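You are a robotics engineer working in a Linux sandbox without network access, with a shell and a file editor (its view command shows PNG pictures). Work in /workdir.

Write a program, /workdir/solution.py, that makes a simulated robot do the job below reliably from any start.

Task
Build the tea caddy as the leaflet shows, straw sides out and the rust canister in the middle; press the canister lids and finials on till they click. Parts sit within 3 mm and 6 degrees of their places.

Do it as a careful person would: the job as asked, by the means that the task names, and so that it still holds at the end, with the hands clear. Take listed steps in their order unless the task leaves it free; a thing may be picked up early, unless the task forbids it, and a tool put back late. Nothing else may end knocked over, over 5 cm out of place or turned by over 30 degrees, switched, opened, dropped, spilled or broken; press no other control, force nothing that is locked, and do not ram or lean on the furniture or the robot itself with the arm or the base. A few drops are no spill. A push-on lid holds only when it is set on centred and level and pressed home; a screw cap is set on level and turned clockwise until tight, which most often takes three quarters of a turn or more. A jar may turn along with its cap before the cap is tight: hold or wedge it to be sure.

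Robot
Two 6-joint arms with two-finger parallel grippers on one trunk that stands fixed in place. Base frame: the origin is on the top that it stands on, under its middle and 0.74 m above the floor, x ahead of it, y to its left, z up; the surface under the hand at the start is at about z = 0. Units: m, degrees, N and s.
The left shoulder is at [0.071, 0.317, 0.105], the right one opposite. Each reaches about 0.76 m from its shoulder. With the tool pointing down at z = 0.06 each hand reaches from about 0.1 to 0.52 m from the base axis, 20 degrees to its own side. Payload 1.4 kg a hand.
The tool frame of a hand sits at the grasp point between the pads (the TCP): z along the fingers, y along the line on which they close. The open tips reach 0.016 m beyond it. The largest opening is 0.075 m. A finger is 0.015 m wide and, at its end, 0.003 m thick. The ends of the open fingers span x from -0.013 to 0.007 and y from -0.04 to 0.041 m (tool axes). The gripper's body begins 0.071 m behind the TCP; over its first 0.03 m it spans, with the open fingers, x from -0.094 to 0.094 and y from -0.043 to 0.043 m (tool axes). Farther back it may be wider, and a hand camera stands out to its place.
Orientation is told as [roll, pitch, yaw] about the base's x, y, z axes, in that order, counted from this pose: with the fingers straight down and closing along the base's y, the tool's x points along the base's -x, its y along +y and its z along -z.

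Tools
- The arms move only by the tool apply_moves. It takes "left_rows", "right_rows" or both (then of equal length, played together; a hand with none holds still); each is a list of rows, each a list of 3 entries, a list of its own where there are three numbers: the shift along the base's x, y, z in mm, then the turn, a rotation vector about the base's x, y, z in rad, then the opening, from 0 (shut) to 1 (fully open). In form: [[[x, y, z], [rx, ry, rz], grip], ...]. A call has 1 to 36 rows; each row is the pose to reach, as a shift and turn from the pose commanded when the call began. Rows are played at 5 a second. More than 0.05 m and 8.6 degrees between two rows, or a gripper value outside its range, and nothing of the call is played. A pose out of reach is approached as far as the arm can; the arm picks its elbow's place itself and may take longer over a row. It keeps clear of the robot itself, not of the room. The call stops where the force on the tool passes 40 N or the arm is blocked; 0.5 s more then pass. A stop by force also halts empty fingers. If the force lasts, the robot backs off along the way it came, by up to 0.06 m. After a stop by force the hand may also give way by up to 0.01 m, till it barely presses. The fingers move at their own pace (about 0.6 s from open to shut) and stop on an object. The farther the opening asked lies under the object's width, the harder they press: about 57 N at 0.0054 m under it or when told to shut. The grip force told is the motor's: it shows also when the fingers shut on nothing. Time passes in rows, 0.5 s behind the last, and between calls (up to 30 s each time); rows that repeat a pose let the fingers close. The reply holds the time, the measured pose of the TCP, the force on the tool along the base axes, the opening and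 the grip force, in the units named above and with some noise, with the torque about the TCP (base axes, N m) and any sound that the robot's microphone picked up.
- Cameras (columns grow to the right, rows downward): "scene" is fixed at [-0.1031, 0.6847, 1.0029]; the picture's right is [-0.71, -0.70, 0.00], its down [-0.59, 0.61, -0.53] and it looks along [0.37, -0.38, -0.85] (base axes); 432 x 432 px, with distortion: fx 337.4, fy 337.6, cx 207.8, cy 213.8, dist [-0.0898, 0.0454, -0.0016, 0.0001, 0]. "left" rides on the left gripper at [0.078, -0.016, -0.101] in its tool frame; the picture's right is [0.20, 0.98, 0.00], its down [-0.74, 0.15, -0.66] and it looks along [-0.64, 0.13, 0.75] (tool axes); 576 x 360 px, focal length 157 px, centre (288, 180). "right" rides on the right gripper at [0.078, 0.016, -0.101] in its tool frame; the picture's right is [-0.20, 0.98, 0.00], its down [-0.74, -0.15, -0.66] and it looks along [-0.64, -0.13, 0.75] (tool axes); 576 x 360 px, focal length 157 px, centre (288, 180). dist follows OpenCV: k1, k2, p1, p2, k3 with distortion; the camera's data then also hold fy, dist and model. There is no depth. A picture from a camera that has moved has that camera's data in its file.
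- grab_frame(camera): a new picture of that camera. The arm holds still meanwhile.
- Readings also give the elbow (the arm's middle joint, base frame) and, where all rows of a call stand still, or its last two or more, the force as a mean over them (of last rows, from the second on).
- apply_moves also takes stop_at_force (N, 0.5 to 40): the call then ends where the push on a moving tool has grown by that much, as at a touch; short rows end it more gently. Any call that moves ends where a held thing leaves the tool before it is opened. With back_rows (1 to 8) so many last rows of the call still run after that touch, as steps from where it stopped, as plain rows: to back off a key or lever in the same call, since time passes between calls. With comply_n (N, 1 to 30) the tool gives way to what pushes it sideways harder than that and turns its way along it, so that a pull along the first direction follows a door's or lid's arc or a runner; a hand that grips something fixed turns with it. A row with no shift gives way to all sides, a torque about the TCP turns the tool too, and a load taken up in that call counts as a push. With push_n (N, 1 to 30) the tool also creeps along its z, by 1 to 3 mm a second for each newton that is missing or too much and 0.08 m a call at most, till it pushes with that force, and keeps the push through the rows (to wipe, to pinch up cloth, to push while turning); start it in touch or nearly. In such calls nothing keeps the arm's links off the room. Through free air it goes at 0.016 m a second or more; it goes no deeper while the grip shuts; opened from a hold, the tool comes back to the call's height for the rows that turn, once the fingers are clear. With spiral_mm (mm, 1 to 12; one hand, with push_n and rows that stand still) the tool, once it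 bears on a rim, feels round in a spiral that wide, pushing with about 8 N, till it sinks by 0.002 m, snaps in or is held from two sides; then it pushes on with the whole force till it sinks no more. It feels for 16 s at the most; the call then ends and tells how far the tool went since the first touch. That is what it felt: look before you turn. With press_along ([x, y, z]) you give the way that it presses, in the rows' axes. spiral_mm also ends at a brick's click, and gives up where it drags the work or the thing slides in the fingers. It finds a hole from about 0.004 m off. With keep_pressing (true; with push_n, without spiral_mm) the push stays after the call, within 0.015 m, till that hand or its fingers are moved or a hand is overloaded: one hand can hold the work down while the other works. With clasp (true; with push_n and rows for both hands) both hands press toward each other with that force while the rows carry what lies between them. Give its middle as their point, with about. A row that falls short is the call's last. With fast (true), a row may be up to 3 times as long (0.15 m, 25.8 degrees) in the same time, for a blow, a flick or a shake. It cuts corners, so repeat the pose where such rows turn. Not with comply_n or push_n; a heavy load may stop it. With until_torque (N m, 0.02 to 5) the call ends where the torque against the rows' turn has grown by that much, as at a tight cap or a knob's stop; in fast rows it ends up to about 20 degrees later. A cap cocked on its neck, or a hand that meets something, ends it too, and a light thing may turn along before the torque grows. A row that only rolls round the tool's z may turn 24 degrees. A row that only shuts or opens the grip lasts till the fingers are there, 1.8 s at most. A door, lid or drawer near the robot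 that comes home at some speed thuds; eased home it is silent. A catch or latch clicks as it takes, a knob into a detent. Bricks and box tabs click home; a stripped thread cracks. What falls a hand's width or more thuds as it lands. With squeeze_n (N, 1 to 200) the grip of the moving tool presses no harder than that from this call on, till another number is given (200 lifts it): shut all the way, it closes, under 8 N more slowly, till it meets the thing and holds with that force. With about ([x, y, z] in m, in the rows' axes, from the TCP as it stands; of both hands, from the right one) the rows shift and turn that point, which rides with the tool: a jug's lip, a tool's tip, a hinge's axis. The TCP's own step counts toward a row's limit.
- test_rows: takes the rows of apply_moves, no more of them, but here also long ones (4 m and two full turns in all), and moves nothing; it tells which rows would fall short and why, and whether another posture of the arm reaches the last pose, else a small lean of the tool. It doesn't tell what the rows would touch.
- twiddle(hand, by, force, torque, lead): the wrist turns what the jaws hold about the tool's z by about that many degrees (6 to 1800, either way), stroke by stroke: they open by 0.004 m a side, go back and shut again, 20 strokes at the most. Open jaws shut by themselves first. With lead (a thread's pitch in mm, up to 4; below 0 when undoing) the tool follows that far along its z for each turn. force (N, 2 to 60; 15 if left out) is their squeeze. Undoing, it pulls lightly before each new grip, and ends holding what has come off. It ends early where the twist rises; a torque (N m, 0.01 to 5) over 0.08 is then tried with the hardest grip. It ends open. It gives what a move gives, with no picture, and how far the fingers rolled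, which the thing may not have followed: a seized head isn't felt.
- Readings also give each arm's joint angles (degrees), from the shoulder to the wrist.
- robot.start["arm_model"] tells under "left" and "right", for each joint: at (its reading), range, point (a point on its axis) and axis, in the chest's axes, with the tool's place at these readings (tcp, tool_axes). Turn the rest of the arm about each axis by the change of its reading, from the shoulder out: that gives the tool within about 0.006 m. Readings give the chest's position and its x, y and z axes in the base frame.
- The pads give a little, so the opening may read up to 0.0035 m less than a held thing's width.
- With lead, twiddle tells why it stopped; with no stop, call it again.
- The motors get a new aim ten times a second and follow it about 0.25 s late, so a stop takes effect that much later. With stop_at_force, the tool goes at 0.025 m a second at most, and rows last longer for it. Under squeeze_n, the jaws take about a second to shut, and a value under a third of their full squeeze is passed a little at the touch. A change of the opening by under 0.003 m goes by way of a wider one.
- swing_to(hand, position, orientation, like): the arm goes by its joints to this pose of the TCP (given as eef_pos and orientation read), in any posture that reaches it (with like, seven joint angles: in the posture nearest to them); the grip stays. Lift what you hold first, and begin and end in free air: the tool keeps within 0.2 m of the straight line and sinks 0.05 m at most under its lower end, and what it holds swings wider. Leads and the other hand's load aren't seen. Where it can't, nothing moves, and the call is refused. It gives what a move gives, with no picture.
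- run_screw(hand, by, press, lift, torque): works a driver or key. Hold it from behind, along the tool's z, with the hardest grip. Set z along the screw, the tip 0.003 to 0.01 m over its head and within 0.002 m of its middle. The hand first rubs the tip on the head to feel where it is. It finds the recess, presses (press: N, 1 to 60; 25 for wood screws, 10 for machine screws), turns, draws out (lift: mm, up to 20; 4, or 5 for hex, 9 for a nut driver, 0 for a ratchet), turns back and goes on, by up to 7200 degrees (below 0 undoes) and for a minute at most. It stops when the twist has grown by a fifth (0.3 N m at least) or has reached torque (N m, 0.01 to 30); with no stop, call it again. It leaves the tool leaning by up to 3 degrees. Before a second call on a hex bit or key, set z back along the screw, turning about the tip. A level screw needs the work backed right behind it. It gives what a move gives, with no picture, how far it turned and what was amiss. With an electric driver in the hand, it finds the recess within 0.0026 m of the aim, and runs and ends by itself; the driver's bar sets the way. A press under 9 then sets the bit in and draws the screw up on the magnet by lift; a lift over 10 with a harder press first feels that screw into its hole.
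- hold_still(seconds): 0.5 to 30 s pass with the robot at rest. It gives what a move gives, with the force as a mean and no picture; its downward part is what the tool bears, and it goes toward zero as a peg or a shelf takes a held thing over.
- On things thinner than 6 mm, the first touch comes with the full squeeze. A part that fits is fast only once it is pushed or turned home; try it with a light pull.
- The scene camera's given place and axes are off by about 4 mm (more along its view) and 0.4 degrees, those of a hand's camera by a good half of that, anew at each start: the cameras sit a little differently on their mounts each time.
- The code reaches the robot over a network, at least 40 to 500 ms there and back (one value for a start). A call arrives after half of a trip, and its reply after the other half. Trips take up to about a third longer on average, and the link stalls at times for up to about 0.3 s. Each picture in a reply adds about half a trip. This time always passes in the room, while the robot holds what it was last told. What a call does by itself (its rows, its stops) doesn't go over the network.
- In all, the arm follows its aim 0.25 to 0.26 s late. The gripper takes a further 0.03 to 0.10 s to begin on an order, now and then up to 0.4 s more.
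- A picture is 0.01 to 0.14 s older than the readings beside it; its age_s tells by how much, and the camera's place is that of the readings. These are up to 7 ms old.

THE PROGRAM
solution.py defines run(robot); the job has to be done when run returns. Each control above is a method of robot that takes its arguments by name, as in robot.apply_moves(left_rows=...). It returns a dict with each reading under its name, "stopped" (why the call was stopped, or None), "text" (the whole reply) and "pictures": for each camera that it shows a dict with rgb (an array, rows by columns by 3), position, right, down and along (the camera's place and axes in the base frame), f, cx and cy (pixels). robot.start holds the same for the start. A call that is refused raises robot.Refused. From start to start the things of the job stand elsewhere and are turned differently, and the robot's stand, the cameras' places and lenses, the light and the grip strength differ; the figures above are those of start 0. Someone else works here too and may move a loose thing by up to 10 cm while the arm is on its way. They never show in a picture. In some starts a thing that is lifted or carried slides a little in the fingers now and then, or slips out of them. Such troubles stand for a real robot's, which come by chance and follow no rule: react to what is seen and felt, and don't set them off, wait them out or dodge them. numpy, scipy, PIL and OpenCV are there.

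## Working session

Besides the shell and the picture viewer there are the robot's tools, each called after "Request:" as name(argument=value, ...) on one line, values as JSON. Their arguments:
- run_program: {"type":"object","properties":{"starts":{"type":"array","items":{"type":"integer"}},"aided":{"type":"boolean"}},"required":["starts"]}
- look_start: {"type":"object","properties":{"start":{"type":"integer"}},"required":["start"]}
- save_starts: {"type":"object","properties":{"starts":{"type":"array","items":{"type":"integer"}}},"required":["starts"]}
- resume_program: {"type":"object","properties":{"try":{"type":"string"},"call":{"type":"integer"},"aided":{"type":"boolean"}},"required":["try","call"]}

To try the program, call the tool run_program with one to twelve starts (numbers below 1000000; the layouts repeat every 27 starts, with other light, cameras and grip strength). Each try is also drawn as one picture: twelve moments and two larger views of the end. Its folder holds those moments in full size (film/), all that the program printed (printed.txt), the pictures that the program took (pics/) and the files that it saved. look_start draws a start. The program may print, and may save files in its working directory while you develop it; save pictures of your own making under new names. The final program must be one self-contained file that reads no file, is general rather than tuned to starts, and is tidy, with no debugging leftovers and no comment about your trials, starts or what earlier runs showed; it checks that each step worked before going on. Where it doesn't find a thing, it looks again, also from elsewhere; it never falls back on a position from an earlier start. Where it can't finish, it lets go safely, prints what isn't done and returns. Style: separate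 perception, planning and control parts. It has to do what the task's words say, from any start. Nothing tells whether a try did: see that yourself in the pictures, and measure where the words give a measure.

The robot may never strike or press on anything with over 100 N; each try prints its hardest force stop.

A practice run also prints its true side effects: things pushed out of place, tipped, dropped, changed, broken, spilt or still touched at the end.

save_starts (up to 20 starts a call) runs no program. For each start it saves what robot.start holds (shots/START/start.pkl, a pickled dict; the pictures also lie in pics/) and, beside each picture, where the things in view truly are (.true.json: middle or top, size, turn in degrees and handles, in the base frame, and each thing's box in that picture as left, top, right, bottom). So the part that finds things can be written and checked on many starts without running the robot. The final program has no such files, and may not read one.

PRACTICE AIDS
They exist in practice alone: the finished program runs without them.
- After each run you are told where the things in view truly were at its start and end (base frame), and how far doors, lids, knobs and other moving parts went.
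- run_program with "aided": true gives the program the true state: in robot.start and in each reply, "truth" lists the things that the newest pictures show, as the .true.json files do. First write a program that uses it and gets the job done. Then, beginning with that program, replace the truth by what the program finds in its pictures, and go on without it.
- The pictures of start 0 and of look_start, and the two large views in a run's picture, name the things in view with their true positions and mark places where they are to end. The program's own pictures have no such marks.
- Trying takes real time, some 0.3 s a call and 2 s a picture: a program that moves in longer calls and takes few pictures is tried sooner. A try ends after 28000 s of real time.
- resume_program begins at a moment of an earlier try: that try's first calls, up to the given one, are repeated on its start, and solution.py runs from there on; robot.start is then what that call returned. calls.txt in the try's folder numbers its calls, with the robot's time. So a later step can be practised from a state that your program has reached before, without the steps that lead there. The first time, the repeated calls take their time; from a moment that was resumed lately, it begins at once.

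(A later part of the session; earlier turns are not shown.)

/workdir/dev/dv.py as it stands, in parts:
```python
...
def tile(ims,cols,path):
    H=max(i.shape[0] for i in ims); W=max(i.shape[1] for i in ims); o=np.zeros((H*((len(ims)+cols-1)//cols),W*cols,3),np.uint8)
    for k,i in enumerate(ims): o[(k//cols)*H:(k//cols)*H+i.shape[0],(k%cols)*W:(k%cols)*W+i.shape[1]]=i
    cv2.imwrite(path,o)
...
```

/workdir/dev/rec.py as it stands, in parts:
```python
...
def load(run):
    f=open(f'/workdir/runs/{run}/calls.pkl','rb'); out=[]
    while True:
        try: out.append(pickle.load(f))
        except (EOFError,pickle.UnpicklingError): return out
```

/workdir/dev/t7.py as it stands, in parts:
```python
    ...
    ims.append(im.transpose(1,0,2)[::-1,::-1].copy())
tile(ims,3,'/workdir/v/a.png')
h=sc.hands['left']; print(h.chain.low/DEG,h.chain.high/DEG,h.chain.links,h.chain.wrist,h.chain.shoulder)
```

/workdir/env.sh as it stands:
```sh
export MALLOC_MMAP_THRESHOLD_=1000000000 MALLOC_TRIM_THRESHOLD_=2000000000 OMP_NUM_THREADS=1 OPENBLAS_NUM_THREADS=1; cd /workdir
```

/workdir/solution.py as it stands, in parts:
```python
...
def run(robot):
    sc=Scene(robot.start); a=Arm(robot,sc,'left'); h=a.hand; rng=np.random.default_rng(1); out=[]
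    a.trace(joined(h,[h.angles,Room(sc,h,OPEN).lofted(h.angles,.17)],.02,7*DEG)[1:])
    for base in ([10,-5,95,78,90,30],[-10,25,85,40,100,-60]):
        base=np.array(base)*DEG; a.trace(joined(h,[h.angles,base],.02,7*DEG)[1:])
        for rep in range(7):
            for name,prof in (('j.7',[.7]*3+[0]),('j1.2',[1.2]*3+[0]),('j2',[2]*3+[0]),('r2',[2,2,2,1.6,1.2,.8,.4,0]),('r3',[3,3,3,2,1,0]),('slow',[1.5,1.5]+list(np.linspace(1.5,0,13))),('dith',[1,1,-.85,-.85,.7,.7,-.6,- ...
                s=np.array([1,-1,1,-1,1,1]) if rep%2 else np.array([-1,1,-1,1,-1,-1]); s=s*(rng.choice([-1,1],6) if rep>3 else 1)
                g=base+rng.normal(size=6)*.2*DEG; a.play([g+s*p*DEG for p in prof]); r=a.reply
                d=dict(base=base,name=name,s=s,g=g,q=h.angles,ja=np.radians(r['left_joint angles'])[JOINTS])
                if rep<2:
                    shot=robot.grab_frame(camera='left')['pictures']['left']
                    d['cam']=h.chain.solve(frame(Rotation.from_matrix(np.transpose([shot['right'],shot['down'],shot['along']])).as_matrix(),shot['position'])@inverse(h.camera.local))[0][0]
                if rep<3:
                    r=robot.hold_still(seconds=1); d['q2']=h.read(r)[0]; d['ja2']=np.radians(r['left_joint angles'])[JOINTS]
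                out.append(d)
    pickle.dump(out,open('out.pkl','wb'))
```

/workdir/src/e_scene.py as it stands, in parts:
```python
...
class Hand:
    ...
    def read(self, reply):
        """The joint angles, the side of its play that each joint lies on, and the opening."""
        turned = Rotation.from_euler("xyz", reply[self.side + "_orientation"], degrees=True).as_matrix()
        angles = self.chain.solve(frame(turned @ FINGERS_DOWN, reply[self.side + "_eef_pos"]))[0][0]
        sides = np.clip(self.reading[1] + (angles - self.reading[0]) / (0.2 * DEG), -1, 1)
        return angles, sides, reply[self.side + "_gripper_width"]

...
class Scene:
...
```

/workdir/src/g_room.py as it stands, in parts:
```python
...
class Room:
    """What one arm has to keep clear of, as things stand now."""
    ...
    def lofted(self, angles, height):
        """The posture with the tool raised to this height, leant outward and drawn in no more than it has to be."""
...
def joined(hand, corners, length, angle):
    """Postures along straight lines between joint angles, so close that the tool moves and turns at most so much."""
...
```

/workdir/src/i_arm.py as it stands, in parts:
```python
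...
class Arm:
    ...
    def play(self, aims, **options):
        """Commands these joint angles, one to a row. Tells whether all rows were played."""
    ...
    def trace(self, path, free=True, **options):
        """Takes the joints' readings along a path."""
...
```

```bash
cd /workdir; cat src/h_plan.py src/i_arm.py src/j_job.py
```

```text
# =============================================================================
# Planning: which hand takes which part, how, and to where
# =============================================================================

class Seat:
    """A place for a part. catches are the heights (mm) above it at which the part may snag on its way down."""

    def __init__(self, kind, local, catches, on=None, clicks=False):
        self.kind, self.local, self.catches, self.on, self.clicks = kind, local, np.array(catches) * MM, on, clicks
        self.part, self.done = None, False

    @property
    def base(self):
        return self.on and self.on.part

    @property
    def pose(self):
        return self.base.pose @ self.local if self.on else self.local

    @property
    def entry(self):
        """Where the part should be as it meets its first catch, but at the seat's height."""
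        return self.pose

    @property
    def hover(self):
        return max(self.catches, default=0.005) + 0.007


class Grooves(Seat):
    """The seat of a panel, which follows the mouths of the grooves in its two posts."""

    def __init__(self, kind, local, on, posts):
        super().__init__(kind, local, [59.5], on)
        self.posts = sorted(posts, key=lambda post: size(post.local[:3, 3] - local[:3, 3]))[:2]

    @property
    def entry(self):
        if not all(post.part for post in self.posts):
            return self.pose
        mouths = np.array([apply(inverse(self.pose) @ post.part.pose @ POSTS.turns, (0.0105, 0, 0.0595)) for post in self.posts])
        mouths = np.where(mouths[..., 2:] > 0.03, mouths, 1)
        a, b = sorted((m[np.linalg.norm(m, axis=1).argmin(), :2] for m in mouths), key=lambda mouth: mouth[0])
        return self.pose @ upright(*(a + b) / 2, 0, np.arctan2(*(b - a)[::-1]))


def caddy(plinth):
    """The leaflet's steps, each a name and the seats that it fills in any order."""
    def at(x, y, z, yaw=0):
        return upright(x * MM, y * MM, z * MM, yaw * DEG)

    ground = Seat(PLINTHS, np.eye(4), [])
    ground.part = plinth
    rings = [Seat(kind, at(*ring, 16), [4.6], ground) for kind, ring in zip(CANISTERS, RINGS)]
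    posts = [Seat(POSTS, at(*rod, 16), [80, 58], ground) for rod in RODS]
    sides = [Grooves(PANELS[half], at(x, y, 16, yaw), ground, posts)
             for half, x, y, yaw in ((71, 0, -50, 0), (41, 80, 0, 90), (71, 0, 50, 180), (41, -80, 0, 270))]
    collar = Seat(COLLARS, at(0, 0, 75.5), [20.5], ground)
    return [("canisters", [ring]) for ring in rings] + [
        ("canister lids", [Seat(CAPS, at(0, 0, 35), [7.5], ring, clicks=True) for ring in rings]),
        ("posts", posts), ("panels", sides), ("collar", [collar]),
        ("finials", [Seat(FINIALS, at(*rod, 85.5), [10.5], ground, clicks=True) for rod in RODS]),
        ("sunburst lid", [Seat(SUNBURSTS, at(0, 0, 5.6), [4.4], collar)])]


class Move:
    """One hand takes a thing with `grip` and sets it down at the seat, turned by `spin` in the seat's axes."""

    def __init__(self, cost, side, thing, grip, seat, spin):
        self.cost, self.side, self.thing, self.grip, self.seat, self.spin = cost, side, thing, grip, seat, spin


def withdrawn(tools, height, upward):
    """Poses of the tool raised by this height; unless straight upward, a leaning tool also draws back."""
    tools = raised(tools, height)
    tools[..., :2, 3] -= tools[..., :2, 2] * height * (not upward)
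    return tools


class Options:
    """What it costs each hand to be at a thing in some pose, for each of the thing's turns and grips."""
    RISE, BERTH, GAP = 0.035, 0.007, 0.0035

    def __init__(self, scene, kind, pose, rise, spare, without, upward, fussy=1.0):
        self.kind, self.costs = kind, {}
        tools = off_the_table(pose @ kind.turns[:, None] @ kind.grips)
        lean = np.arccos(np.clip(-tools[..., 2, 2], -1, 1))
        level = np.nonzero((lean < 62 * DEG) & (abs(tools[..., 2, 1]) < 0.3))
        for side, hand in scene.hands.items():
            self.costs[side] = np.full(lean.shape, np.inf)
            stages = [hand.angles_for(withdrawn(tools[level], rise * share, upward)) for share in (0, 0.5, 1)]
            slack = np.min([margin for _, margin in stages], 0)
            fine = np.flatnonzero(slack > 1.5 * DEG)
            if len(fine):
                room = Room(scene, hand, kind.width + 2 * spare, without=without)
                clear = np.min([room.clearance(angles[fine]) for angles, _ in stages], 0)
                cost = fussy * (lean[level][fine] / (28 * DEG)) ** 2 + (stages[0][0][fine, 5] / (160 * DEG)) ** 2
                cost += kind.costs[level[1][fine]] / 2 + np.maximum(0, 2 - slack[fine] / (4 * DEG)) + np.maximum(0, min(spare, 0.005) - clear) / MM
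                self.costs[side][level[0][fine], level[1][fine]] = np.where(clear > 0.5 * MM, cost, np.inf)

    @classmethod
    def to_take(cls, scene, thing, pose):
        return cls(scene, thing.kind, pose, cls.RISE, cls.BERTH, [thing], pose[2, 3] > 0.003)

    @classmethod
    def to_set(cls, scene, seat, without=()):
        return cls(scene, seat.kind, seat.pose, seat.hover, cls.GAP, without, True, 1.5 if seat.on else 1.0)


def best_move(thing, taking, seat, setting):
    moves = []
    for side, first in taking.costs.items():
        second = setting.costs[side]
        total = first.min(0) + second.min(0)
        grip = total.argmin()
        taken, left = (thing.kind.turns[costs[:, grip].argmin()] for costs in (first, second))
        moves.append(Move(total[grip], side, thing, taken @ thing.kind.grips[grip], seat, left @ inverse(taken)))
    return min(moves, key=lambda move: move.cost)


def free_places(scene, thing, sides):
    """Poses on the open table, among the other things, that suit these hands, the handiest first."""
    others = [(other.pose, other.shape) for other in scene.things if other is not thing]
    others += [(np.eye(4), MAST)] + [(upright(*hand.chain.foot), FOOT) for hand in scene.hands.values()]
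    table = cv2.convexHull(np.float32([pose[:2, 3] for pose, _ in others]))
    spots = [spot for spot in itertools.product(np.arange(0.1, 0.7, 0.02), np.arange(-0.5, 0.8, 0.02))
             if cv2.pointPolygonTest(table, spot, False) > 0]
    spots.sort(key=lambda spot: sum(abs(size(spot - scene.hands[side].chain.foot) - 0.28) for side in sides))
    period = 360 // min(len(thing.kind.turns), 4)
    yaws = [0] if len(thing.kind.turns) > 8 else range(0, period, 30)
    for need in (0.045, 0.02):
        used = []
        for spot in spots[:200]:
            if all(size(np.subtract(spot, other)) > 0.05 for other in used):
                poses = [upright(*spot, 0, yaw * DEG) for yaw in yaws]
                poses = [pose for pose in poses if room_around(pose, thing.shape, others) > need]
                used += [spot] if poses else []
                yield from poses


def plan(scene, things, seats):
    """The best move of one of these things to one of these seats, or else to a free place on the way there."""
    takings = {thing: Options.to_take(scene, thing, thing.pose) for thing in things}
    settings = {seat: Options.to_set(scene, seat) for seat in seats}
    pairs = [(thing, seat) for thing in things for seat in seats if thing.kind is seat.kind]
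    best = min((best_move(thing, takings[thing], seat, settings[seat]) for thing, seat in pairs), key=lambda move: move.cost)
    for thing, seat in pairs:
        least = [{side: costs.min() for side, costs in options.costs.items()} for options in (takings[thing], settings[seat])]
        bound = DETOUR + sum(min(costs.values()) for costs in least)
        if bound + 1 < best.cost:
            for pose in itertools.islice(free_places(scene, thing, [min(costs, key=costs.get) for costs in least]), 30):
                stop = Seat(thing.kind, pose, [])
                there = Options.to_take(scene, thing, pose)
                first = best_move(thing, takings[thing], stop, there)
                first.cost += DETOUR + best_move(thing, there, seat, settings[seat]).cost
                best = min(best, first, key=lambda move: move.cost)
                if best.cost < bound + 1.5:
                    break
    return best if np.isfinite(best.cost) else None


DETOUR = 4.0


# =============================================================================
# Control
# =============================================================================

class Trouble(Exception):
    """A step did not go as planned."""


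class Arm:
    """Moves one arm to true poses, leading each joint by what its friction holds it back."""
    FRICTION = np.array([0.17, 0.25, 0.32, 0.28, 0.2, 0.26]) * DEG

    def __init__(self, robot, scene, side):
        self.robot, self.scene, self.side, self.hand = robot, scene, side, scene.hands[side]
        self.aim, self.droop, self.opening, self.load = self.hand.angles, np.zeros(6), OPEN, None
        self.reply = robot.start

    def note(self, reply):
        self.reply = reply
        self.scene.follow(self.hand, self.hand.read(reply))
        return reply

    @property
    def force(self):
        return np.array(self.reply[self.side + "_force"])

    def play(self, aims, **options):
        """Commands these joint angles, one to a row. Tells whether all rows were played."""
        for first in range(0, len(aims), 36):
            rows = np.array([self.aim, *aims[first:first + 36]])
            start, *poses = self.hand.chain.forward(rows)[0]
            steps = [gap(start, pose) for pose in poses]
            moves = [[list(step[:3] / MM), list(step[3:]), self.opening / OPEN] for step in steps]
            reply = self.note(self.robot.apply_moves(**{self.side + "_rows": moves}, **options))
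            self.aim = rows[-1]
            if reply["stopped"] or "push_n" in options or "comply_n" in options or abs(self.aim - self.hand.angles).max() > 0.1:
                self.aim = self.hand.angles + self.droop
            if reply["stopped"]:
                return False
        return True

    def trace(self, path, free=True, **options):
        """Takes the joints' readings along a path."""
        aims, aim, last = [], self.aim, self.hand.angles
        for angles in path:
            moving = abs(angles - last) > 0.06 * DEG
            aim = np.where(moving, angles + self.droop + self.FRICTION * np.sign(angles - last), aim)
            last = np.where(moving, angles, last)
            aims.append(aim)
        asked = abs(path[-1] - self.hand.angles) > 0.06 * DEG
        done = self.play(np.clip(aims, self.hand.chain.low, self.hand.chain.high), **options)
        if done and free:
            self.droop = np.clip(self.droop + 0.5 * asked * np.clip(last - self.hand.angles, -DEG, DEG), -2 * DEG, 2 * DEG)
        return done

    def travel(self, goal, extra=()):
        """Goes to a posture by a way that keeps clear of things."""
        width = max(self.opening, self.hand.width)
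        corners = Room(self.scene, self.hand, width, self.load, extra=extra).way_to(goal)
        if corners is None:
            raise Trouble("no clear way for the " + self.side + " arm")
        path = []
        for leg in zip(corners, corners[1:]):
            path += [*joined(self.hand, leg, 0.03, 7 * DEG)[1:], leg[1]]
        if not self.trace(np.array(path)):
            raise Trouble("the " + self.side + " arm was stopped on its way")

    def reach(self, pose):
        self.travel(self.hand.angles_for(pose)[0][0])

    def settle(self, pose, tolerance, point=(0, 0, 0)):
        """Goes to a pose, and tries again while this point of the tool misses its place sideways."""
        for _ in range(4):
            miss = apply(pose, point) - apply(self.hand.pose, point)
            if size(miss * (1, 1, 0.4)) < tolerance and size(gap(self.hand.pose, pose)[3:]) < 0.4 * DEG:
                break
            self.slide(pose, 0.006)

    def slide(self, pose, step=0.012, **options):
        """Goes to a pose in a straight line."""
        path, margins = self.hand.angles_for(straight(self.hand.pose, pose, step))
        if margins.min() < -1.5 * DEG:
            raise Trouble("out of the " + self.side + " arm's reach")
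        return self.trace(path, **options)

    def grip(self, opening, **options):
        self.opening = float(np.clip(opening, 0, OPEN))
        self.play([self.aim], **options)

    def look(self):
        picture = Picture(self.robot.grab_frame(camera=self.side)["pictures"][self.side], self.hand)
        self.hand.grey = picture.grey
        return picture


class Builder:
    """Takes parts, sets them down and presses them home, looking before and after each."""

    def __init__(self, robot):
        self.scene = Scene(robot.start)
        self.arms = {side: Arm(robot, self.scene, side) for side in self.scene.hands}
        self.plinth = None

    def look(self, arm):
        picture = arm.look()
        if not arm.load:
            self.scene.observe(picture, [arm.hand.gripper])
        self.scene.observe(picture)
        return picture

    def park(self, arm):
        if size(arm.hand.angles - PARKED[arm.side]) > 0.2:
            arm.travel(PARKED[arm.side])

    def ready(self, side):
        """The arm of this side, with the other one out of its way."""
        for other in self.arms.values():
            if other.side != side:
                self.park(other)
        return self.arms[side]

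    def take(self, arm, thing, grip):
        hand, kind = arm.hand, thing.kind

        def tool(height):
            return withdrawn(off_the_table(thing.pose @ grip), height, thing.pose[2, 3] > 0.003)

        arm.opening = kind.width + 2 * Options.BERTH
        arm.reach(tool(Options.RISE))
        for height in (Options.RISE, 0):
            arm.slide(tool(height), 0.008)
            self.look(arm)
            trace("take", self, arm, thing, tool(height))
            if not thing.seen:
                raise Trouble("the " + kind.name + " is not where it was")
        arm.settle(tool(0), 0.8 * MM)
        arm.grip(0)
        trace("gripped", self, arm, thing, tool(0))
        if not kind.width - 5 * MM < hand.width < kind.width + 2 * MM:
            raise Trouble("the " + kind.name + " is not between the fingers")
        local = inverse(hand.pose) @ thing.pose
        across = local[:3, :3] @ grip[:3, 1]
        local = nudged(local @ grip, np.r_[0, 0, 0, np.cross(across, (0, 1, 0))])
        local[1, 3] = 0
        self.scene.put(thing, hand.pose @ local @ inverse(grip), np.array([0.6 * MM, 0.25 * MM, 0.5 * MM, 0.4 * DEG, 0.7 * DEG, 0.4 * DEG]),
                       hand, hand.pose)
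        arm.load = thing
        arm.slide(raised(hand.pose, 0.006), 0.003)
        arm.slide(withdrawn(hand.pose, 0.02, thing.pose[2, 3] > 0.009), 0.006)
        self.look(arm)
        trace("lifted", self, arm, thing, hand.pose)

    def set_down(self, arm, seat, spin):
        hand, thing = arm.hand, arm.load

        def tool(height):
            return raised((seat.entry if height > 0.02 else seat.pose) @ spin, height) @ inverse(thing.local)

        def height():
            return thing.pose[2, 3] - (seat.pose @ spin)[2, 3]

        arm.reach(tool(seat.hover + 0.004))
        self.scene.loosen(thing, spreads(0.3, 1, 0.7, 0.3))
        self.look(arm)
        trace("hover", self, arm, thing, tool(seat.hover))
        for catch in seat.catches:
            for _ in range(2):
                arm.settle(tool(catch + 0.003), 0.3 * MM, thing.local[:3, 3])
                self.look(arm)
                trace("entry", self, arm, thing, tool(catch + 0.003))
            arm.settle(tool(catch + 0.003), 0.3 * MM, thing.local[:3, 3])
            trace("entry2", self, arm, thing, tool(catch + 0.003))
            for h in (catch, catch - 0.003, catch - 0.005):
                arm.slide(tool(h), 0.0015, free=False)
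                trace("down %.1f" % (h / MM), self, arm, thing, tool(h))
            if height() > max(catch - 0.003, 0.002):
                self.look(arm)
                trace("stuck", self, arm, thing, tool(height()))
                arm.play([arm.hand.angles + arm.droop] * 3, push_n=8, spiral_mm=3, press_along=[0, 0, -1])
                trace("spiral", self, arm, thing, tool(0))
        arm.slide(tool(0.002), 0.005, free=False)
        trace("down 2", self, arm, thing, tool(0.002))
        arm.slide(tool(-0.002), 0.0015, free=False)
        trace("down -2", self, arm, thing, tool(-0.002))
        if seat.clicks:
            for h in (-4, -7, -10, -13, -16):
                arm.slide(tool(h * MM), 0.0015, free=False)
                trace("press %d" % h, self, arm, thing, tool(0))
                if "click" in arm.reply["text"]:
                    break
            arm.aim = hand.angles + arm.droop
        if seat.on:
            self.scene.loosen(self.plinth, spreads(0.5, 0, 0, 0.3))
        self.look(arm)
        trace("seated", self, arm, thing, tool(0))
        arm.grip(thing.kind.width + 2 * Options.GAP)
        arm.load = None
        self.scene.put(thing, thing.pose, spreads(0.6, 1, 1, 1.5), seat.base)
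        arm.slide(raised(hand.pose, 0.03), 0.008)
        self.look(arm)
        trace("left", self, arm, thing, hand.pose)
        trace("off seat", self, arm, thing, gap(seat.pose @ spin, thing.pose))


PARKED = {"left": np.array([-70, -25, 95, 75, 90, 0]) * DEG, "right": np.array([50, -25, 95, 75, 90, 0]) * DEG}


# =============================================================================
# The job
# =============================================================================

VIEWS = [("left", posture) for posture in (
    (-90, -20, 100, 80, 40, 80), (-60, -10, 110, 70, 50, 100), (-40, -10, 90, 80, 40, 100), (-40, -20, 120, 80, 50, 80),
    (20, -20, 100, 80, 100, 50), (50, -30, 100, 70, 100, -100), (-20, 10, 90, 80, 130, -80), (-70, -20, 100, 80, 70, -80))] \
    + [("right", posture) for posture in (
        (20, 0, 90, 80, 40, 20), (-60, 0, 100, 80, 40, 100), (-30, -30, 110, 70, 60, -90), (70, -10, 100, 80, 130, -100))]
ON_TABLE = spreads(3, 0.05, 0.03, 2)


class Job(Builder):
    def __init__(self, robot):
        super().__init__(robot)
        self.pictures, self.steps = [], None

    def refit(self):
        """Fits the arms' errors and all places anew to the pictures of the survey."""
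        scene, readings = self.scene, {hand: hand.reading for hand in self.scene.hands.values()}
        scene.distrust_hands()
        for thing in scene.things:
            scene.put(thing, thing.pose, ON_TABLE)
        for picture in self.pictures:
            scene.observe(picture, [picture.hand.gripper])
            scene.observe(picture)
        for picture in self.pictures:
            scene.locate(picture)
        for hand, reading in readings.items():
            scene.follow(hand, reading)

    def find(self, kinds):
        found = Search(self.pictures, self.scene.things).share_out(kinds)
        things = [self.scene.put(Thing(kind), pose, ON_TABLE) for kind, pose in found]
        self.refit()
        return things

    def take_bearings(self):
        guesses = [(*guess, picture) for picture in self.pictures for guess in Search([picture]).guesses(PLINTH, PLINTHS.rests[0], 1)]
        _, pose, first = max(guesses, key=lambda guess: guess[0])
        self.plinth = self.scene.put(Thing(PLINTHS), pose, spreads(12, 0.05, 0.03, 5))
        for picture in [first] + self.pictures:
            self.scene.observe(picture, [picture.hand.gripper])
            self.scene.observe(picture)
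        self.refit()
        self.find([LEAFLETS])

    def survey(self):
        for side, posture in VIEWS:
            arm = self.arms[side]
            if arm.hand.pose[2, 3] < 0.14:
                arm.trace(joined(arm.hand, [arm.hand.angles, Room(self.scene, arm.hand, OPEN).lofted(arm.hand.angles, 0.17)], 0.02, 7 * DEG)[1:])
            try:
                arm.travel(np.array(posture) * DEG, [(np.eye(4), CLUTTER)])
            except Trouble as trouble:
                trace("skip view %s" % trouble)
                continue
            self.pictures.append(self.look(arm))
            if len(self.pictures) == 4:
                self.take_bearings()
        self.refit()
        self.find([COLLARS, SUNBURSTS, FULL_RACKS])
        self.find(CANISTERS + [CAPS] * 3 + [POSTS] * 4 + [FINIALS] * 4)
        for thing in list(self.scene.things):
            if thing.kind is LEAFLETS:
                walls = [thing.pose @ upright(0.19), wall_beyond(self.pictures, thing.pose @ upright(-0.3, 0.3, 0, np.pi / 2))]
                self.scene.walls = [(pose, WALL) for pose in walls if pose is not None]
            if thing.kind is FULL_RACKS:
                thing.kind, thing.shape = RACKS, RACK
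                for half, y, z in SLOTS:
                    self.scene.put(Thing(PANELS[half]), thing.pose @ upright(0, y * MM, z * MM), spreads(0.7, 0.2, 0.5, 0.5), thing)
        self.steps = caddy(self.plinth)

    def build(self):
        for name, seats in self.steps:
            while not all(seat.done for seat in seats):
                trace("checkpoint", self)
                empty = [seat for seat in seats if not seat.done]
                used = [seat.part for _, others in self.steps for seat in others]
                things = [thing for thing in self.scene.things if thing not in used and any(thing.kind is seat.kind for seat in empty)]
                move = plan(self.scene, things, empty)
                trace("move", self, move)
                arm = self.ready(move.side)
                self.take(arm, move.thing, move.grip)
                self.set_down(arm, move.seat, move.spin)
                move.seat.part, move.seat.done = move.thing, True


def run(robot):
    job = Job(robot)
    job.survey()
    job.build()
```

```bash
cd /workdir; cat dev/tr.py dev/core.py dev/ed.py dev/dv.py dev/rec.py dev/jt.py
```

```text
# tracing, recording and checkpoints for development runs
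import core,pickle,copyreg,time,os,numpy as np,cv2,traceback
from core import *
from rec import Rec,log
from dv import overlay
np.set_printoptions(linewidth=220,suppress=True,precision=1,floatmode='fixed')
KINDS={k.name:k for k in [v for v in vars(core).values() if isinstance(v,Kind)]+CANISTERS+list(PANELS.values())}
def kind_named(n): return KINDS[n]
copyreg.pickle(Kind,lambda k:(kind_named,(k.name,)))
R=None; LAST={}
_look=Arm.look
def look(self): p=_look(self); LAST[self.side]=p; p.n=R.n; return p
Arm.look=look
def sd(sc,a,b):
    n=len(sc.doubt); J=np.linalg.solve(pivot(a.pose[:3,3]),a.sway(n)-b.sway(n)); return np.sqrt(np.diag(J@sc.doubt@J.T))*np.r_[[1000]*3,[1/DEG]*3]
def trace(tag,job=None,arm=None,thing=None,pose=None):
    U=np.r_[[1000]*3,[1/DEG]*3]
    if tag=='checkpoint':
        rb={s:(a.robot,a.reply) for s,a in job.arms.items()}; P=job.pictures; job.pictures=[]
        for a in job.arms.values(): a.robot=None; a.reply={k:v for k,v in a.reply.items() if k!='pictures'}
        pickle.dump(job,open(f'cp{R.n}.pkl','wb')); job.pictures=P
        for s,a in job.arms.items(): a.robot,a.reply=rb[s]
        log(f'== checkpoint {R.n} t={max(a.reply["time"] for a in job.arms.values()):.0f} cpu={time.process_time():.0f} real={time.time()-T0:.0f}'); return
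    if tag=='move':
        m=arm; log('move',m and (m.side,m.thing.kind.name,(m.thing.pose[:3,3]*1000).round(),'to',(m.seat.pose[:3,3]*1000).round(),'relay'*(not m.seat.on),'cost %.1f lean %.0f'%(m.cost,np.degrees(np.arccos(-m.grip[2,2].clip(-1,1)))))); return
    if thing is None: log(R.n,tag); return
    if pose.shape==(6,): log(R.n,tag,pose*U); return
    h=arm.hand; e=gap(pose@thing.local,h.pose@thing.local) if arm.load is thing else gap(pose,h.pose); s=f'{R.n} {tag:9s} err {e*U} F {arm.force.round().astype(int)} w {h.width*1000:.1f}'
    p=LAST.get(arm.side)
    if p is not None and p.n==R.n:
        L=getattr(thing,'last',{}); s+=f" seen {thing.seen} {L.get('share',0):.2f}/{L.get('contrast',0):.2f}/{L.get('chi',0):.0f}/n{L.get('n',0)}"
        if arm.load is thing: s+=f" in {thing.local[:3,3]*1000} sd {sd(job.scene,thing,job.plinth)[:3]} pl {job.plinth.seen}"
        miss=[t.kind.name for t in job.scene.things if t.seen is False and size(t.pose[:3,3]-h.pose[:3,3])<.2]
        if miss: s+=' miss '+','.join(miss)
        os.makedirs('ov',exist_ok=True); cv2.imwrite(f'ov/{R.n:04d}.jpg',overlay(job.scene,p,4,apply(thing.pose,thing.shape.centre),70,[t for t in job.scene.bodies(p) if size(t.pose[:3,3]-h.pose[:3,3])<.2],f'{R.n} {tag}'),[1,92])
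        pickle.dump((p.n,arm.side,p.camera,h.pose,h.width,[(t.kind.name,t.pose,t is arm.load) for t in job.scene.things]),open('views.pkl','ab'))
    else:
        t=arm.reply['text']; extra=[l for l in t.split('\n') if not any(l.startswith(k) for k in ('time','left_','right_','chest'))]
        if extra: s+=' | '+' / '.join(extra)[:260]
    log(s)
core.trace=trace
def start(robot,resume=None,then=None):
    global R,T0
    R=Rec(robot); T0=time.time()
    try:
        if resume:
            job=pickle.load(open(f'/workdir/runs/{resume[0]}/cp{resume[1]}.pkl','rb')); R.n=resume[1]
            for a in job.arms.values(): a.robot=R
            for t in job.scene.things: t.shape=t.kind.shape
        else: job=Job(R); job.survey()
        (then or Job.build)(job)
    except Exception: log(traceback.format_exc()); print(traceback.format_exc()[-300:])
import glob as _g
exec(compile(''.join(open(f).read() for f in sorted(_g.glob('/workdir/src/[a-z]_*.py'))),'/workdir/dev/_all.py','exec'))
def sub(f,a,b):
    f='/workdir/'+f; s=open(f).read(); assert s.count(a)==1,(f,a,s.count(a)); open(f,'w').write(s.replace(a,b))
def cut(f,a,b,new=''):
    """replace from a up to (not including) b"""
    f='/workdir/'+f; s=open(f).read(); assert s.count(a)==1,(f,a,s.count(a)); i=s.index(a); j=s.index(b,i+1) if b else len(s); open(f,'w').write(s[:i]+new+s[j:])
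# development helpers
import sys; sys.path.insert(0,'/workdir/dev')
from core import *
import pickle,time
np.set_printoptions(linewidth=220,suppress=True,precision=2)
def tile(ims,cols,path):
    H=max(i.shape[0] for i in ims); W=max(i.shape[1] for i in ims); o=np.zeros((H*((len(ims)+cols-1)//cols),W*cols,3),np.uint8)
    for k,i in enumerate(ims): o[(k//cols)*H:(k//cols)*H+i.shape[0],(k%cols)*W:(k%cols)*W+i.shape[1]]=i
    cv2.imwrite(path,o)
def overlay(scene,pic,scale=2,around=None,half=40,things=None,label=''):
    im=np.clip((pic.image[...,::-1]/255.)**0.7*255,0,255).astype(np.uint8)
    im=cv2.resize(im,None,fx=scale,fy=scale,interpolation=cv2.INTER_CUBIC); lens=inverse(pic.hand.camera.pose)
    for t in things or scene.bodies(pic):
        try: o=scene.outline(pic,t)
        except Exception as e: continue
        if not len(o): continue
        off,cl=o.match(lens@t.pose,1.5)
        for uv,c,f in zip(pic.project(apply(lens@t.pose,o.points)),cl,off):
            p=((uv+.5)*scale-.5).round().astype(int)
            cv2.rectangle(im,tuple(p),tuple(p+(1 if scale>3 else 0)),(0,255,0) if c>0.15 and abs(f)<.9 else (255,0,255),-1)
    if around is not None:
        u,v=pic.project(apply(lens,around)).astype(int); u=np.clip(u,half,576-half); v=np.clip(v,half,360-half); im=im[(v-half)*scale:(v+half)*scale,(u-half)*scale:(u+half)*scale]
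    im=np.ascontiguousarray(im[::-1,::-1]); cv2.putText(im,label,(3,14),0,.45,(0,255,255),1); return im
def fake_reply(e,side):
    return {side+'_orientation':Rotation.from_matrix(e['R']@FINGERS_DOWN).as_euler('xyz',degrees=True),side+'_eef_pos':e['p'],side+'_gripper_width':e['w']}
def truth_pose(t): return upright(*t['centre'][:2],t['foot_top_z'][0],t['yaw']*DEG)
# records every call of a run (development only)
import pickle,time,cv2,numpy as np
def log(*a): print(*a,file=open('log.txt','a'))
class Rec:
    def __init__(s,robot):
        s._r=robot; s.start=robot.start; s.Refused=robot.Refused; s.n=0; s.f=open('calls.pkl','wb'); pickle.dump(('start',{},s.start),s.f)
    def __getattr__(s,name):
        def call(**kw):
            s.n+=1; t=time.time(); rep=getattr(s._r,name)(**kw); s.dt=time.time()-t
            pickle.dump((name,kw,{k:v for k,v in rep.items()}),s.f); s.f.flush(); return rep
        return call
def load(run):
    f=open(f'/workdir/runs/{run}/calls.pkl','rb'); out=[]
    while True:
        try: out.append(pickle.load(f))
        except (EOFError,pickle.UnpicklingError): return out
from dv import *
from rec import load
def joints(run):
    calls=load(run); sc=Scene(calls[0][2]); aim={s:h.told.copy() for s,h in sc.hands.items()}; out=[]
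    for n,(name,kw,rep) in enumerate(calls):
        if name!='apply_moves': continue
        s='left' if 'left_rows' in kw else 'right'; h=sc.hands[s]; q0=h.angles; a0=h.chain.solve(aim[s])[0][0]
        P=[nudged(aim[s],np.r_[np.array(r[0])*MM,r[1]]) for r in kw[s+'_rows']]; aim[s]=P[-1]; h.take(h.read(rep))
        out.append(dict(n=n,s=s,q0=q0,a0=a0,A=h.chain.solve(np.array(P))[0],q=h.angles,F=np.array(rep[s+'_force']),load=h.load,kw=kw,rep=rep,ja=np.array(rep[s+'_joint angles'])[JOINTS]))
    return out
if __name__=='__main__':
    for d in joints(sys.argv[1]):
        if int(sys.argv[2])<=d['n']<=int(sys.argv[3]): print(d['n'],len(d['A']),'daim',(d['A'][-1]-d['a0'])/DEG,'dq',(d['q']-d['q0'])/DEG,'aim-q',(d['A'][-1]-d['q'])/DEG, 'chk',d['q']/DEG-d['ja'])
```

```bash
cd /workdir; . env.sh; python - <<'E'
s=open('solution.py').read()
s=s.replace("a.play([g+s*p*DEG for p in prof]); r=a.reply","first=g+s*prof[0]*DEG; k=int(np.ceil(abs(first-a.aim).max()/(1.4*DEG))); a.play(list(np.linspace(a.aim,first,k+1)[1:-1])+[g+s*p*DEG for p in prof]); r=a.reply")
open('solution.py','w').write(s)
E
cp solution.py dev/fric1.py
```

```text
(no output)
```

Request:
run_program(starts=[0])

```text
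start 0: the program ran to its end; ended at 345 s after 171 calls; force stops 0; side effects: none; picture: runs/011_start0/film.png
truly, at the start (base frame, m): caddy plinth middle [0.337, 0.208, 0.048], turned -24.0 degrees; teal tea canister middle [0.248, 0.655, 0.021], turned 79.0 degrees; rust tea canister middle [0.473, 0.558, 0.021], turned -1.0 degrees; golden tea canister middle [0.466, 0.636, 0.021], turned -29.0 degrees; grooved post middle [0.167, 0.587, 0.03], turned 61.0 degrees; grooved post middle [0.352, 0.724, 0.03], turned -54.0 degrees; grooved post middle [0.627, 0.568, 0.03], turned -30.0 degrees; grooved post middle [0.278, 0.373, 0.03], turned 7.0 degrees; short straw panel middle [0.199, 0.467, 0.035], turned -78.0 degrees; short straw panel middle [0.238, 0.476, 0.035], turned -78.0 degrees; long straw panel middle [0.277, 0.484, 0.035], turned -78.0 degrees; long straw panel middle [0.316, 0.492, 0.035], turned -78.0 degrees; caddy collar middle [0.302, -0.051, 0.005], turned -91.0 degrees; sunburst lid middle [0.45, -0.014, 0.016], turned -88.0 degrees; canister lid middle [0.328, -0.205, 0.006], turned 166.0 degrees; canister lid middle [0.57, -0.1, 0.006], turned -73.0 degrees
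truly, at the end (base frame, m): caddy plinth middle [0.337, 0.208, 0.048], turned -24.0 degrees; teal tea canister middle [0.248, 0.655, 0.021], turned 79.0 degrees; rust tea canister middle [0.473, 0.558, 0.021], turned -1.0 degrees; golden tea canister middle [0.466, 0.636, 0.021], turned -29.0 degrees; grooved post middle [0.167, 0.587, 0.03], turned 61.0 degrees; grooved post middle [0.352, 0.724, 0.03], turned -54.0 degrees; grooved post middle [0.627, 0.568, 0.03], turned -30.0 degrees; grooved post middle [0.278, 0.373, 0.03], turned 7.0 degrees; short straw panel middle [0.199, 0.467, 0.035], turned -78.0 degrees; short straw panel middle [0.238, 0.476, 0.035], turned -78.0 degrees; long straw panel middle [0.277, 0.484, 0.035], turned -78.0 degrees; long straw panel middle [0.316, 0.492, 0.035], turned -78.0 degrees; caddy collar middle [0.302, -0.051, 0.005], turned -91.0 degrees; sunburst lid middle [0.45, -0.014, 0.016], turned -88.0 degrees; canister lid middle [0.328, -0.205, 0.006], turned 166.0 degrees; canister lid middle [0.57, -0.1, 0.006], turned -73.0 degrees
```

```bash
cd /workdir; . env.sh; cat > dev/fa.py <<'E'
from dv import *
out=pickle.load(open('/workdir/runs/011_start0/out.pkl','rb'))
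for b in (0,1):
  O=out[b*49:(b+1)*49]; print('base',O[0]['base']/DEG)
  for name in ('j.7','j1.2','j2','r2','r3','slow','dith'):
    D=[d for d in O if d['name']==name]
    e=np.array([(d['q']-d['g'])/DEG for d in D]); s=np.array([d['s'] for d in D])
    # e = mean + s*lag + noise
    m=[];l=[];r=[]
    for j in range(6):
        A=np.c_[np.ones(len(D)),s[:,j]]; c=np.linalg.lstsq(A,e[:,j],rcond=None)[0]; m.append(c[0]); l.append(c[1]); r.append(np.sqrt(((e[:,j]-A@c)**2).sum()/(len(D)-2)))
    print(f'{name:5s} mean',np.array(m),'lag',np.array(l),'res',np.array(r))
print('q-ja',np.std([(d['q']-d['ja'])/DEG for d in out],0),np.mean([(d['q']-d['ja'])/DEG for d in out],0))
print('q-cam',np.std([(d['q']-d['cam'])/DEG for d in out if 'cam' in d],0))
print('q-q2',np.std([(d['q']-d['q2'])/DEG for d in out if 'q2' in d],0))
print('cam-q2',np.std([(d['cam']-d['q2'])/DEG for d in out if 'cam' in d],0))
print('ja-ja2',np.std([(d['ja']-d['ja2'])/DEG for d in out if 'q2' in d],0))
print('cam-ja',np.std([(d['cam']-d['ja2'])/DEG for d in out if 'cam' in d],0))
print('q2-ja2',np.std([(d['q2']-d['ja2'])/DEG for d in out if 'q2' in d],0))
E
cd dev; python fa.py
```

```text
base [10. -5. 95. 78. 90. 30.]
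j.7   mean [ 0.05 -0.04  0.12 -0.03 -0.01  0.07] lag [0.17 0.28 0.23 0.15 0.14 0.22] res [0.15 0.12 0.13 0.16 0.12 0.17]
j1.2  mean [ 0.09  0.09 -0.03  0.09  0.04  0.06] lag [0.19 0.31 0.34 0.13 0.18 0.12] res [0.07 0.07 0.13 0.17 0.13 0.12]
j2    mean [ 0.04  0.01  0.1  -0.04  0.06  0.1 ] lag [0.19 0.37 0.29 0.22 0.23 0.27] res [0.2  0.13 0.3  0.19 0.23 0.14]
r2    mean [ 0.04  0.    0.08  0.02 -0.02  0.01] lag [0.08 0.21 0.23 0.18 0.28 0.24] res [0.14 0.15 0.13 0.12 0.15 0.23]
r3    mean [ 0.03 -0.04  0.08  0.    0.02 -0.05] lag [0.28 0.35 0.26 0.27 0.27 0.4 ] res [0.16 0.27 0.29 0.2  0.22 0.13]
slow  mean [0.04 0.05 0.05 0.   0.05 0.13] lag [0.13 0.21 0.17 0.15 0.28 0.22] res [0.06 0.21 0.17 0.14 0.14 0.16]
dith  mean [ 0.03 -0.02  0.1  -0.07 -0.1   0.06] lag [0.04 0.04 0.07 0.08 0.14 0.15] res [0.13 0.12 0.21 0.18 0.15 0.18]
base [-10.  25.  85.  40. 100. -60.]
j.7   mean [ 0.03 -0.11  0.21 -0.13  0.03  0.01] lag [0.16 0.26 0.32 0.22 0.09 0.2 ] res [0.07 0.19 0.24 0.2  0.04 0.15]
j1.2  mean [-0.02  0.    0.21 -0.04 -0.04 -0.04] lag [0.11 0.43 0.18 0.17 0.09 0.14] res [0.09 0.21 0.31 0.19 0.21 0.17]
j2    mean [-0.01  0.04  0.31 -0.28 -0.02 -0.04] lag [0.1  0.5  0.14 0.22 0.16 0.13] res [0.03 0.26 0.38 0.33 0.08 0.14]
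r2    mean [0.07 0.12 0.01 0.05 0.04 0.08] lag [0.16 0.41 0.18 0.33 0.29 0.3 ] res [0.07 0.18 0.33 0.28 0.12 0.12]
r3    mean [ 0.05  0.05  0.01  0.16 -0.03  0.15] lag [0.11 0.36 0.2  0.32 0.19 0.16] res [0.09 0.18 0.25 0.17 0.11 0.11]
slow  mean [-0.02 -0.03  0.15 -0.08 -0.04  0.03] lag [0.19 0.43 0.26 0.16 0.33 0.18] res [0.14 0.09 0.19 0.19 0.1  0.18]
dith  mean [-0.02 -0.03  0.07  0.1  -0.05  0.03] lag [-0.03 -0.03  0.08  0.09  0.1   0.12] res [0.1  0.22 0.19 0.17 0.07 0.13]
q-ja [0.04 0.05 0.06 0.05 0.05 0.05] [-0.01  0.01 -0.02  0.    0.   -0.02]
q-cam [0.08 0.13 0.23 0.14 0.06 0.07]
q-q2 [0.04 0.06 0.07 0.07 0.05 0.04]
cam-q2 [0.05 0.12 0.22 0.14 0.04 0.06]
ja-ja2 [0.04 0.04 0.05 0.04 0.05 0.05]
cam-ja [0.07 0.12 0.22 0.14 0.04 0.07]
q2-ja2 [0.04 0.04 0.06 0.07 0.05 0.05]
```

```bash
cd /workdir; . env.sh; cat > solution.py <<'E'
import sys,time,pickle; sys.path.insert(0,'/workdir/dev')
from core import *
from rec import *
def run(robot):
    sc=Scene(robot.start); a=Arm(robot,sc,'left'); h=a.hand; rng=np.random.default_rng(1); out=[]
    a.trace(joined(h,[h.angles,Room(sc,h,OPEN).lofted(h.angles,.17)],.02,7*DEG)[1:])
    base=np.array([10,-5,95,78,90,30])*DEG; a.trace(joined(h,[h.angles,base],.02,7*DEG)[1:])
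    for rep in range(50):
        for js in ([0,2],[3,4],[1,5]):
            for name,lo,hi in (('step',.2,1.2),('pulse',.4,1.8)):
                q=h.angles; d=np.zeros(6); d[js]=rng.uniform(lo,hi,2)*DEG*np.sign(base-q+rng.normal(size=6)*.5*DEG)[js]; a0=a.aim
                a.play([q+d] if name=='step' else [q+d,q])
                out.append(dict(name=name,js=js,d=d,dq=h.angles-q,a0=a0-q,q=q))
    pickle.dump(out,open('out.pkl','wb'))
E
cp solution.py dev/fric2.py
```

```text
(no output)
```

Request:
run_program(starts=[0,3])

```text
start 0: the program ran to its end; ended at 329 s after 302 calls; force stops 0; side effects: none; picture: runs/012_start0/film.png
truly, at the start (base frame, m): caddy plinth middle [0.337, 0.208, 0.048], turned -24.0 degrees; teal tea canister middle [0.248, 0.655, 0.021], turned 79.0 degrees; rust tea canister middle [0.473, 0.558, 0.021], turned -1.0 degrees; golden tea canister middle [0.466, 0.636, 0.021], turned -29.0 degrees; grooved post middle [0.167, 0.587, 0.03], turned 61.0 degrees; grooved post middle [0.352, 0.724, 0.03], turned -54.0 degrees; grooved post middle [0.627, 0.568, 0.03], turned -30.0 degrees; grooved post middle [0.278, 0.373, 0.03], turned 7.0 degrees; short straw panel middle [0.199, 0.467, 0.035], turned -78.0 degrees; short straw panel middle [0.238, 0.476, 0.035], turned -78.0 degrees; long straw panel middle [0.277, 0.484, 0.035], turned -78.0 degrees; long straw panel middle [0.316, 0.492, 0.035], turned -78.0 degrees; caddy collar middle [0.302, -0.051, 0.005], turned -91.0 degrees; sunburst lid middle [0.45, -0.014, 0.016], turned -88.0 degrees; canister lid middle [0.328, -0.205, 0.006], turned 166.0 degrees; canister lid middle [0.57, -0.1, 0.006], turned -73.0 degrees
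truly, at the end (base frame, m): caddy plinth middle [0.337, 0.208, 0.048], turned -24.0 degrees; teal tea canister middle [0.248, 0.655, 0.021], turned 79.0 degrees; rust tea canister middle [0.473, 0.558, 0.021], turned -1.0 degrees; golden tea canister middle [0.466, 0.636, 0.021], turned -29.0 degrees; grooved post middle [0.167, 0.587, 0.03], turned 61.0 degrees; grooved post middle [0.352, 0.724, 0.03], turned -54.0 degrees; grooved post middle [0.627, 0.568, 0.03], turned -30.0 degrees; grooved post middle [0.278, 0.373, 0.03], turned 7.0 degrees; short straw panel middle [0.199, 0.467, 0.035], turned -78.0 degrees; short straw panel middle [0.238, 0.476, 0.035], turned -78.0 degrees; long straw panel middle [0.277, 0.484, 0.035], turned -78.0 degrees; long straw panel middle [0.316, 0.492, 0.035], turned -78.0 degrees; caddy collar middle [0.302, -0.051, 0.005], turned -91.0 degrees; sunburst lid middle [0.45, -0.014, 0.016], turned -88.0 degrees; canister lid middle [0.328, -0.205, 0.006], turned 166.0 degrees; canister lid middle [0.57, -0.1, 0.006], turned -73.0 degrees

start 3: the program ran to its end; ended at 300 s after 302 calls; force stops 0; side effects: none; picture: runs/012_start3/film.png
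truly, at the start (base frame, m): caddy plinth middle [0.34, 0.23, 0.048], turned -90.0 degrees; teal tea canister middle [0.361, 0.682, 0.021], turned -61.0 degrees; rust tea canister middle [0.512, 0.736, 0.021], turned 90.0 degrees; golden tea canister middle [0.064, 0.619, 0.021], turned 0.0 degrees; grooved post middle [0.606, 0.597, 0.03], turned 116.0 degrees; grooved post middle [0.443, 0.515, 0.03], turned -119.0 degrees; grooved post middle [0.499, 0.324, 0.03], turned -73.0 degrees; grooved post middle [0.343, 0.374, 0.03], turned 72.0 degrees; short straw panel middle [0.249, 0.503, 0.035], turned -87.0 degrees; short straw panel middle [0.289, 0.505, 0.035], turned -87.0 degrees; long straw panel middle [0.329, 0.507, 0.035], turned -87.0 degrees; long straw panel middle [0.369, 0.509, 0.035], turned -87.0 degrees; caddy collar middle [0.241, -0.042, 0.005], turned -83.0 degrees; sunburst lid middle [0.556, -0.012, 0.016], turned 11.0 degrees; canister lid middle [0.455, -0.144, 0.006], turned -60.0 degrees; canister lid middle [0.295, -0.294, 0.006], turned 21.0 degrees
truly, at the end (base frame, m): caddy plinth middle [0.34, 0.23, 0.048], turned -90.0 degrees; teal tea canister middle [0.361, 0.682, 0.021], turned -61.0 degrees; rust tea canister middle [0.512, 0.736, 0.021], turned 90.0 degrees; golden tea canister middle [0.064, 0.619, 0.021], turned 0.0 degrees; grooved post middle [0.606, 0.597, 0.03], turned 116.0 degrees; grooved post middle [0.499, 0.324, 0.03], turned -73.0 degrees; grooved post middle [0.343, 0.374, 0.03], turned 72.0 degrees; short straw panel middle [0.249, 0.503, 0.035], turned -87.0 degrees; short straw panel middle [0.289, 0.505, 0.035], turned -87.0 degrees; long straw panel middle [0.329, 0.507, 0.035], turned -87.0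 degrees; long straw panel middle [0.369, 0.509, 0.035], turned -87.0 degrees; caddy collar middle [0.241, -0.042, 0.005], turned -83.0 degrees; sunburst lid middle [0.556, -0.012, 0.016], turned 11.0 degrees; canister lid middle [0.455, -0.144, 0.006], turned -60.0 degrees; canister lid middle [0.295, -0.294, 0.006], turned 21.0 degrees; canister lid middle [0.524, -0.304, 0.006], turned 22.0 degrees
```

```bash
cd /workdir; . env.sh; cat > dev/fb.py <<'E'
from dv import *
ims=[]
for name in ('step','pulse'):
  for j in range(6):
    im=np.full((260,260,3),255,np.uint8); S=130
    for k in np.arange(0,2.01,.25): cv2.line(im,(int(k*S),0),(int(k*S),260),(220,)*3); cv2.line(im,(0,235-int(k*S)),(260,235-int(k*S)),(220,)*3)
    cv2.line(im,(0,235),(235,0),(180,180,180))
    for run,col in (('012_start0',(0,0,255)),('012_start3',(255,0,0))):
        for d in pickle.load(open(f'/workdir/runs/{run}/out.pkl','rb')):
            if d['name']==name and j in d['js']:
                s=np.sign(d['d'][j]); cv2.circle(im,(int(abs(d['d'][j])/DEG*S),235-int(s*d['dq'][j]/DEG*S)),2,col,-1 if s>0 else 1)
    cv2.putText(im,f'{name} j{j+1}',(5,15),0,.5,(0,0,0)); ims.append(im)
tile(ims,6,'/workdir/v/a.png')
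E
cd dev; python fb.py
```

```text
(no output)
```

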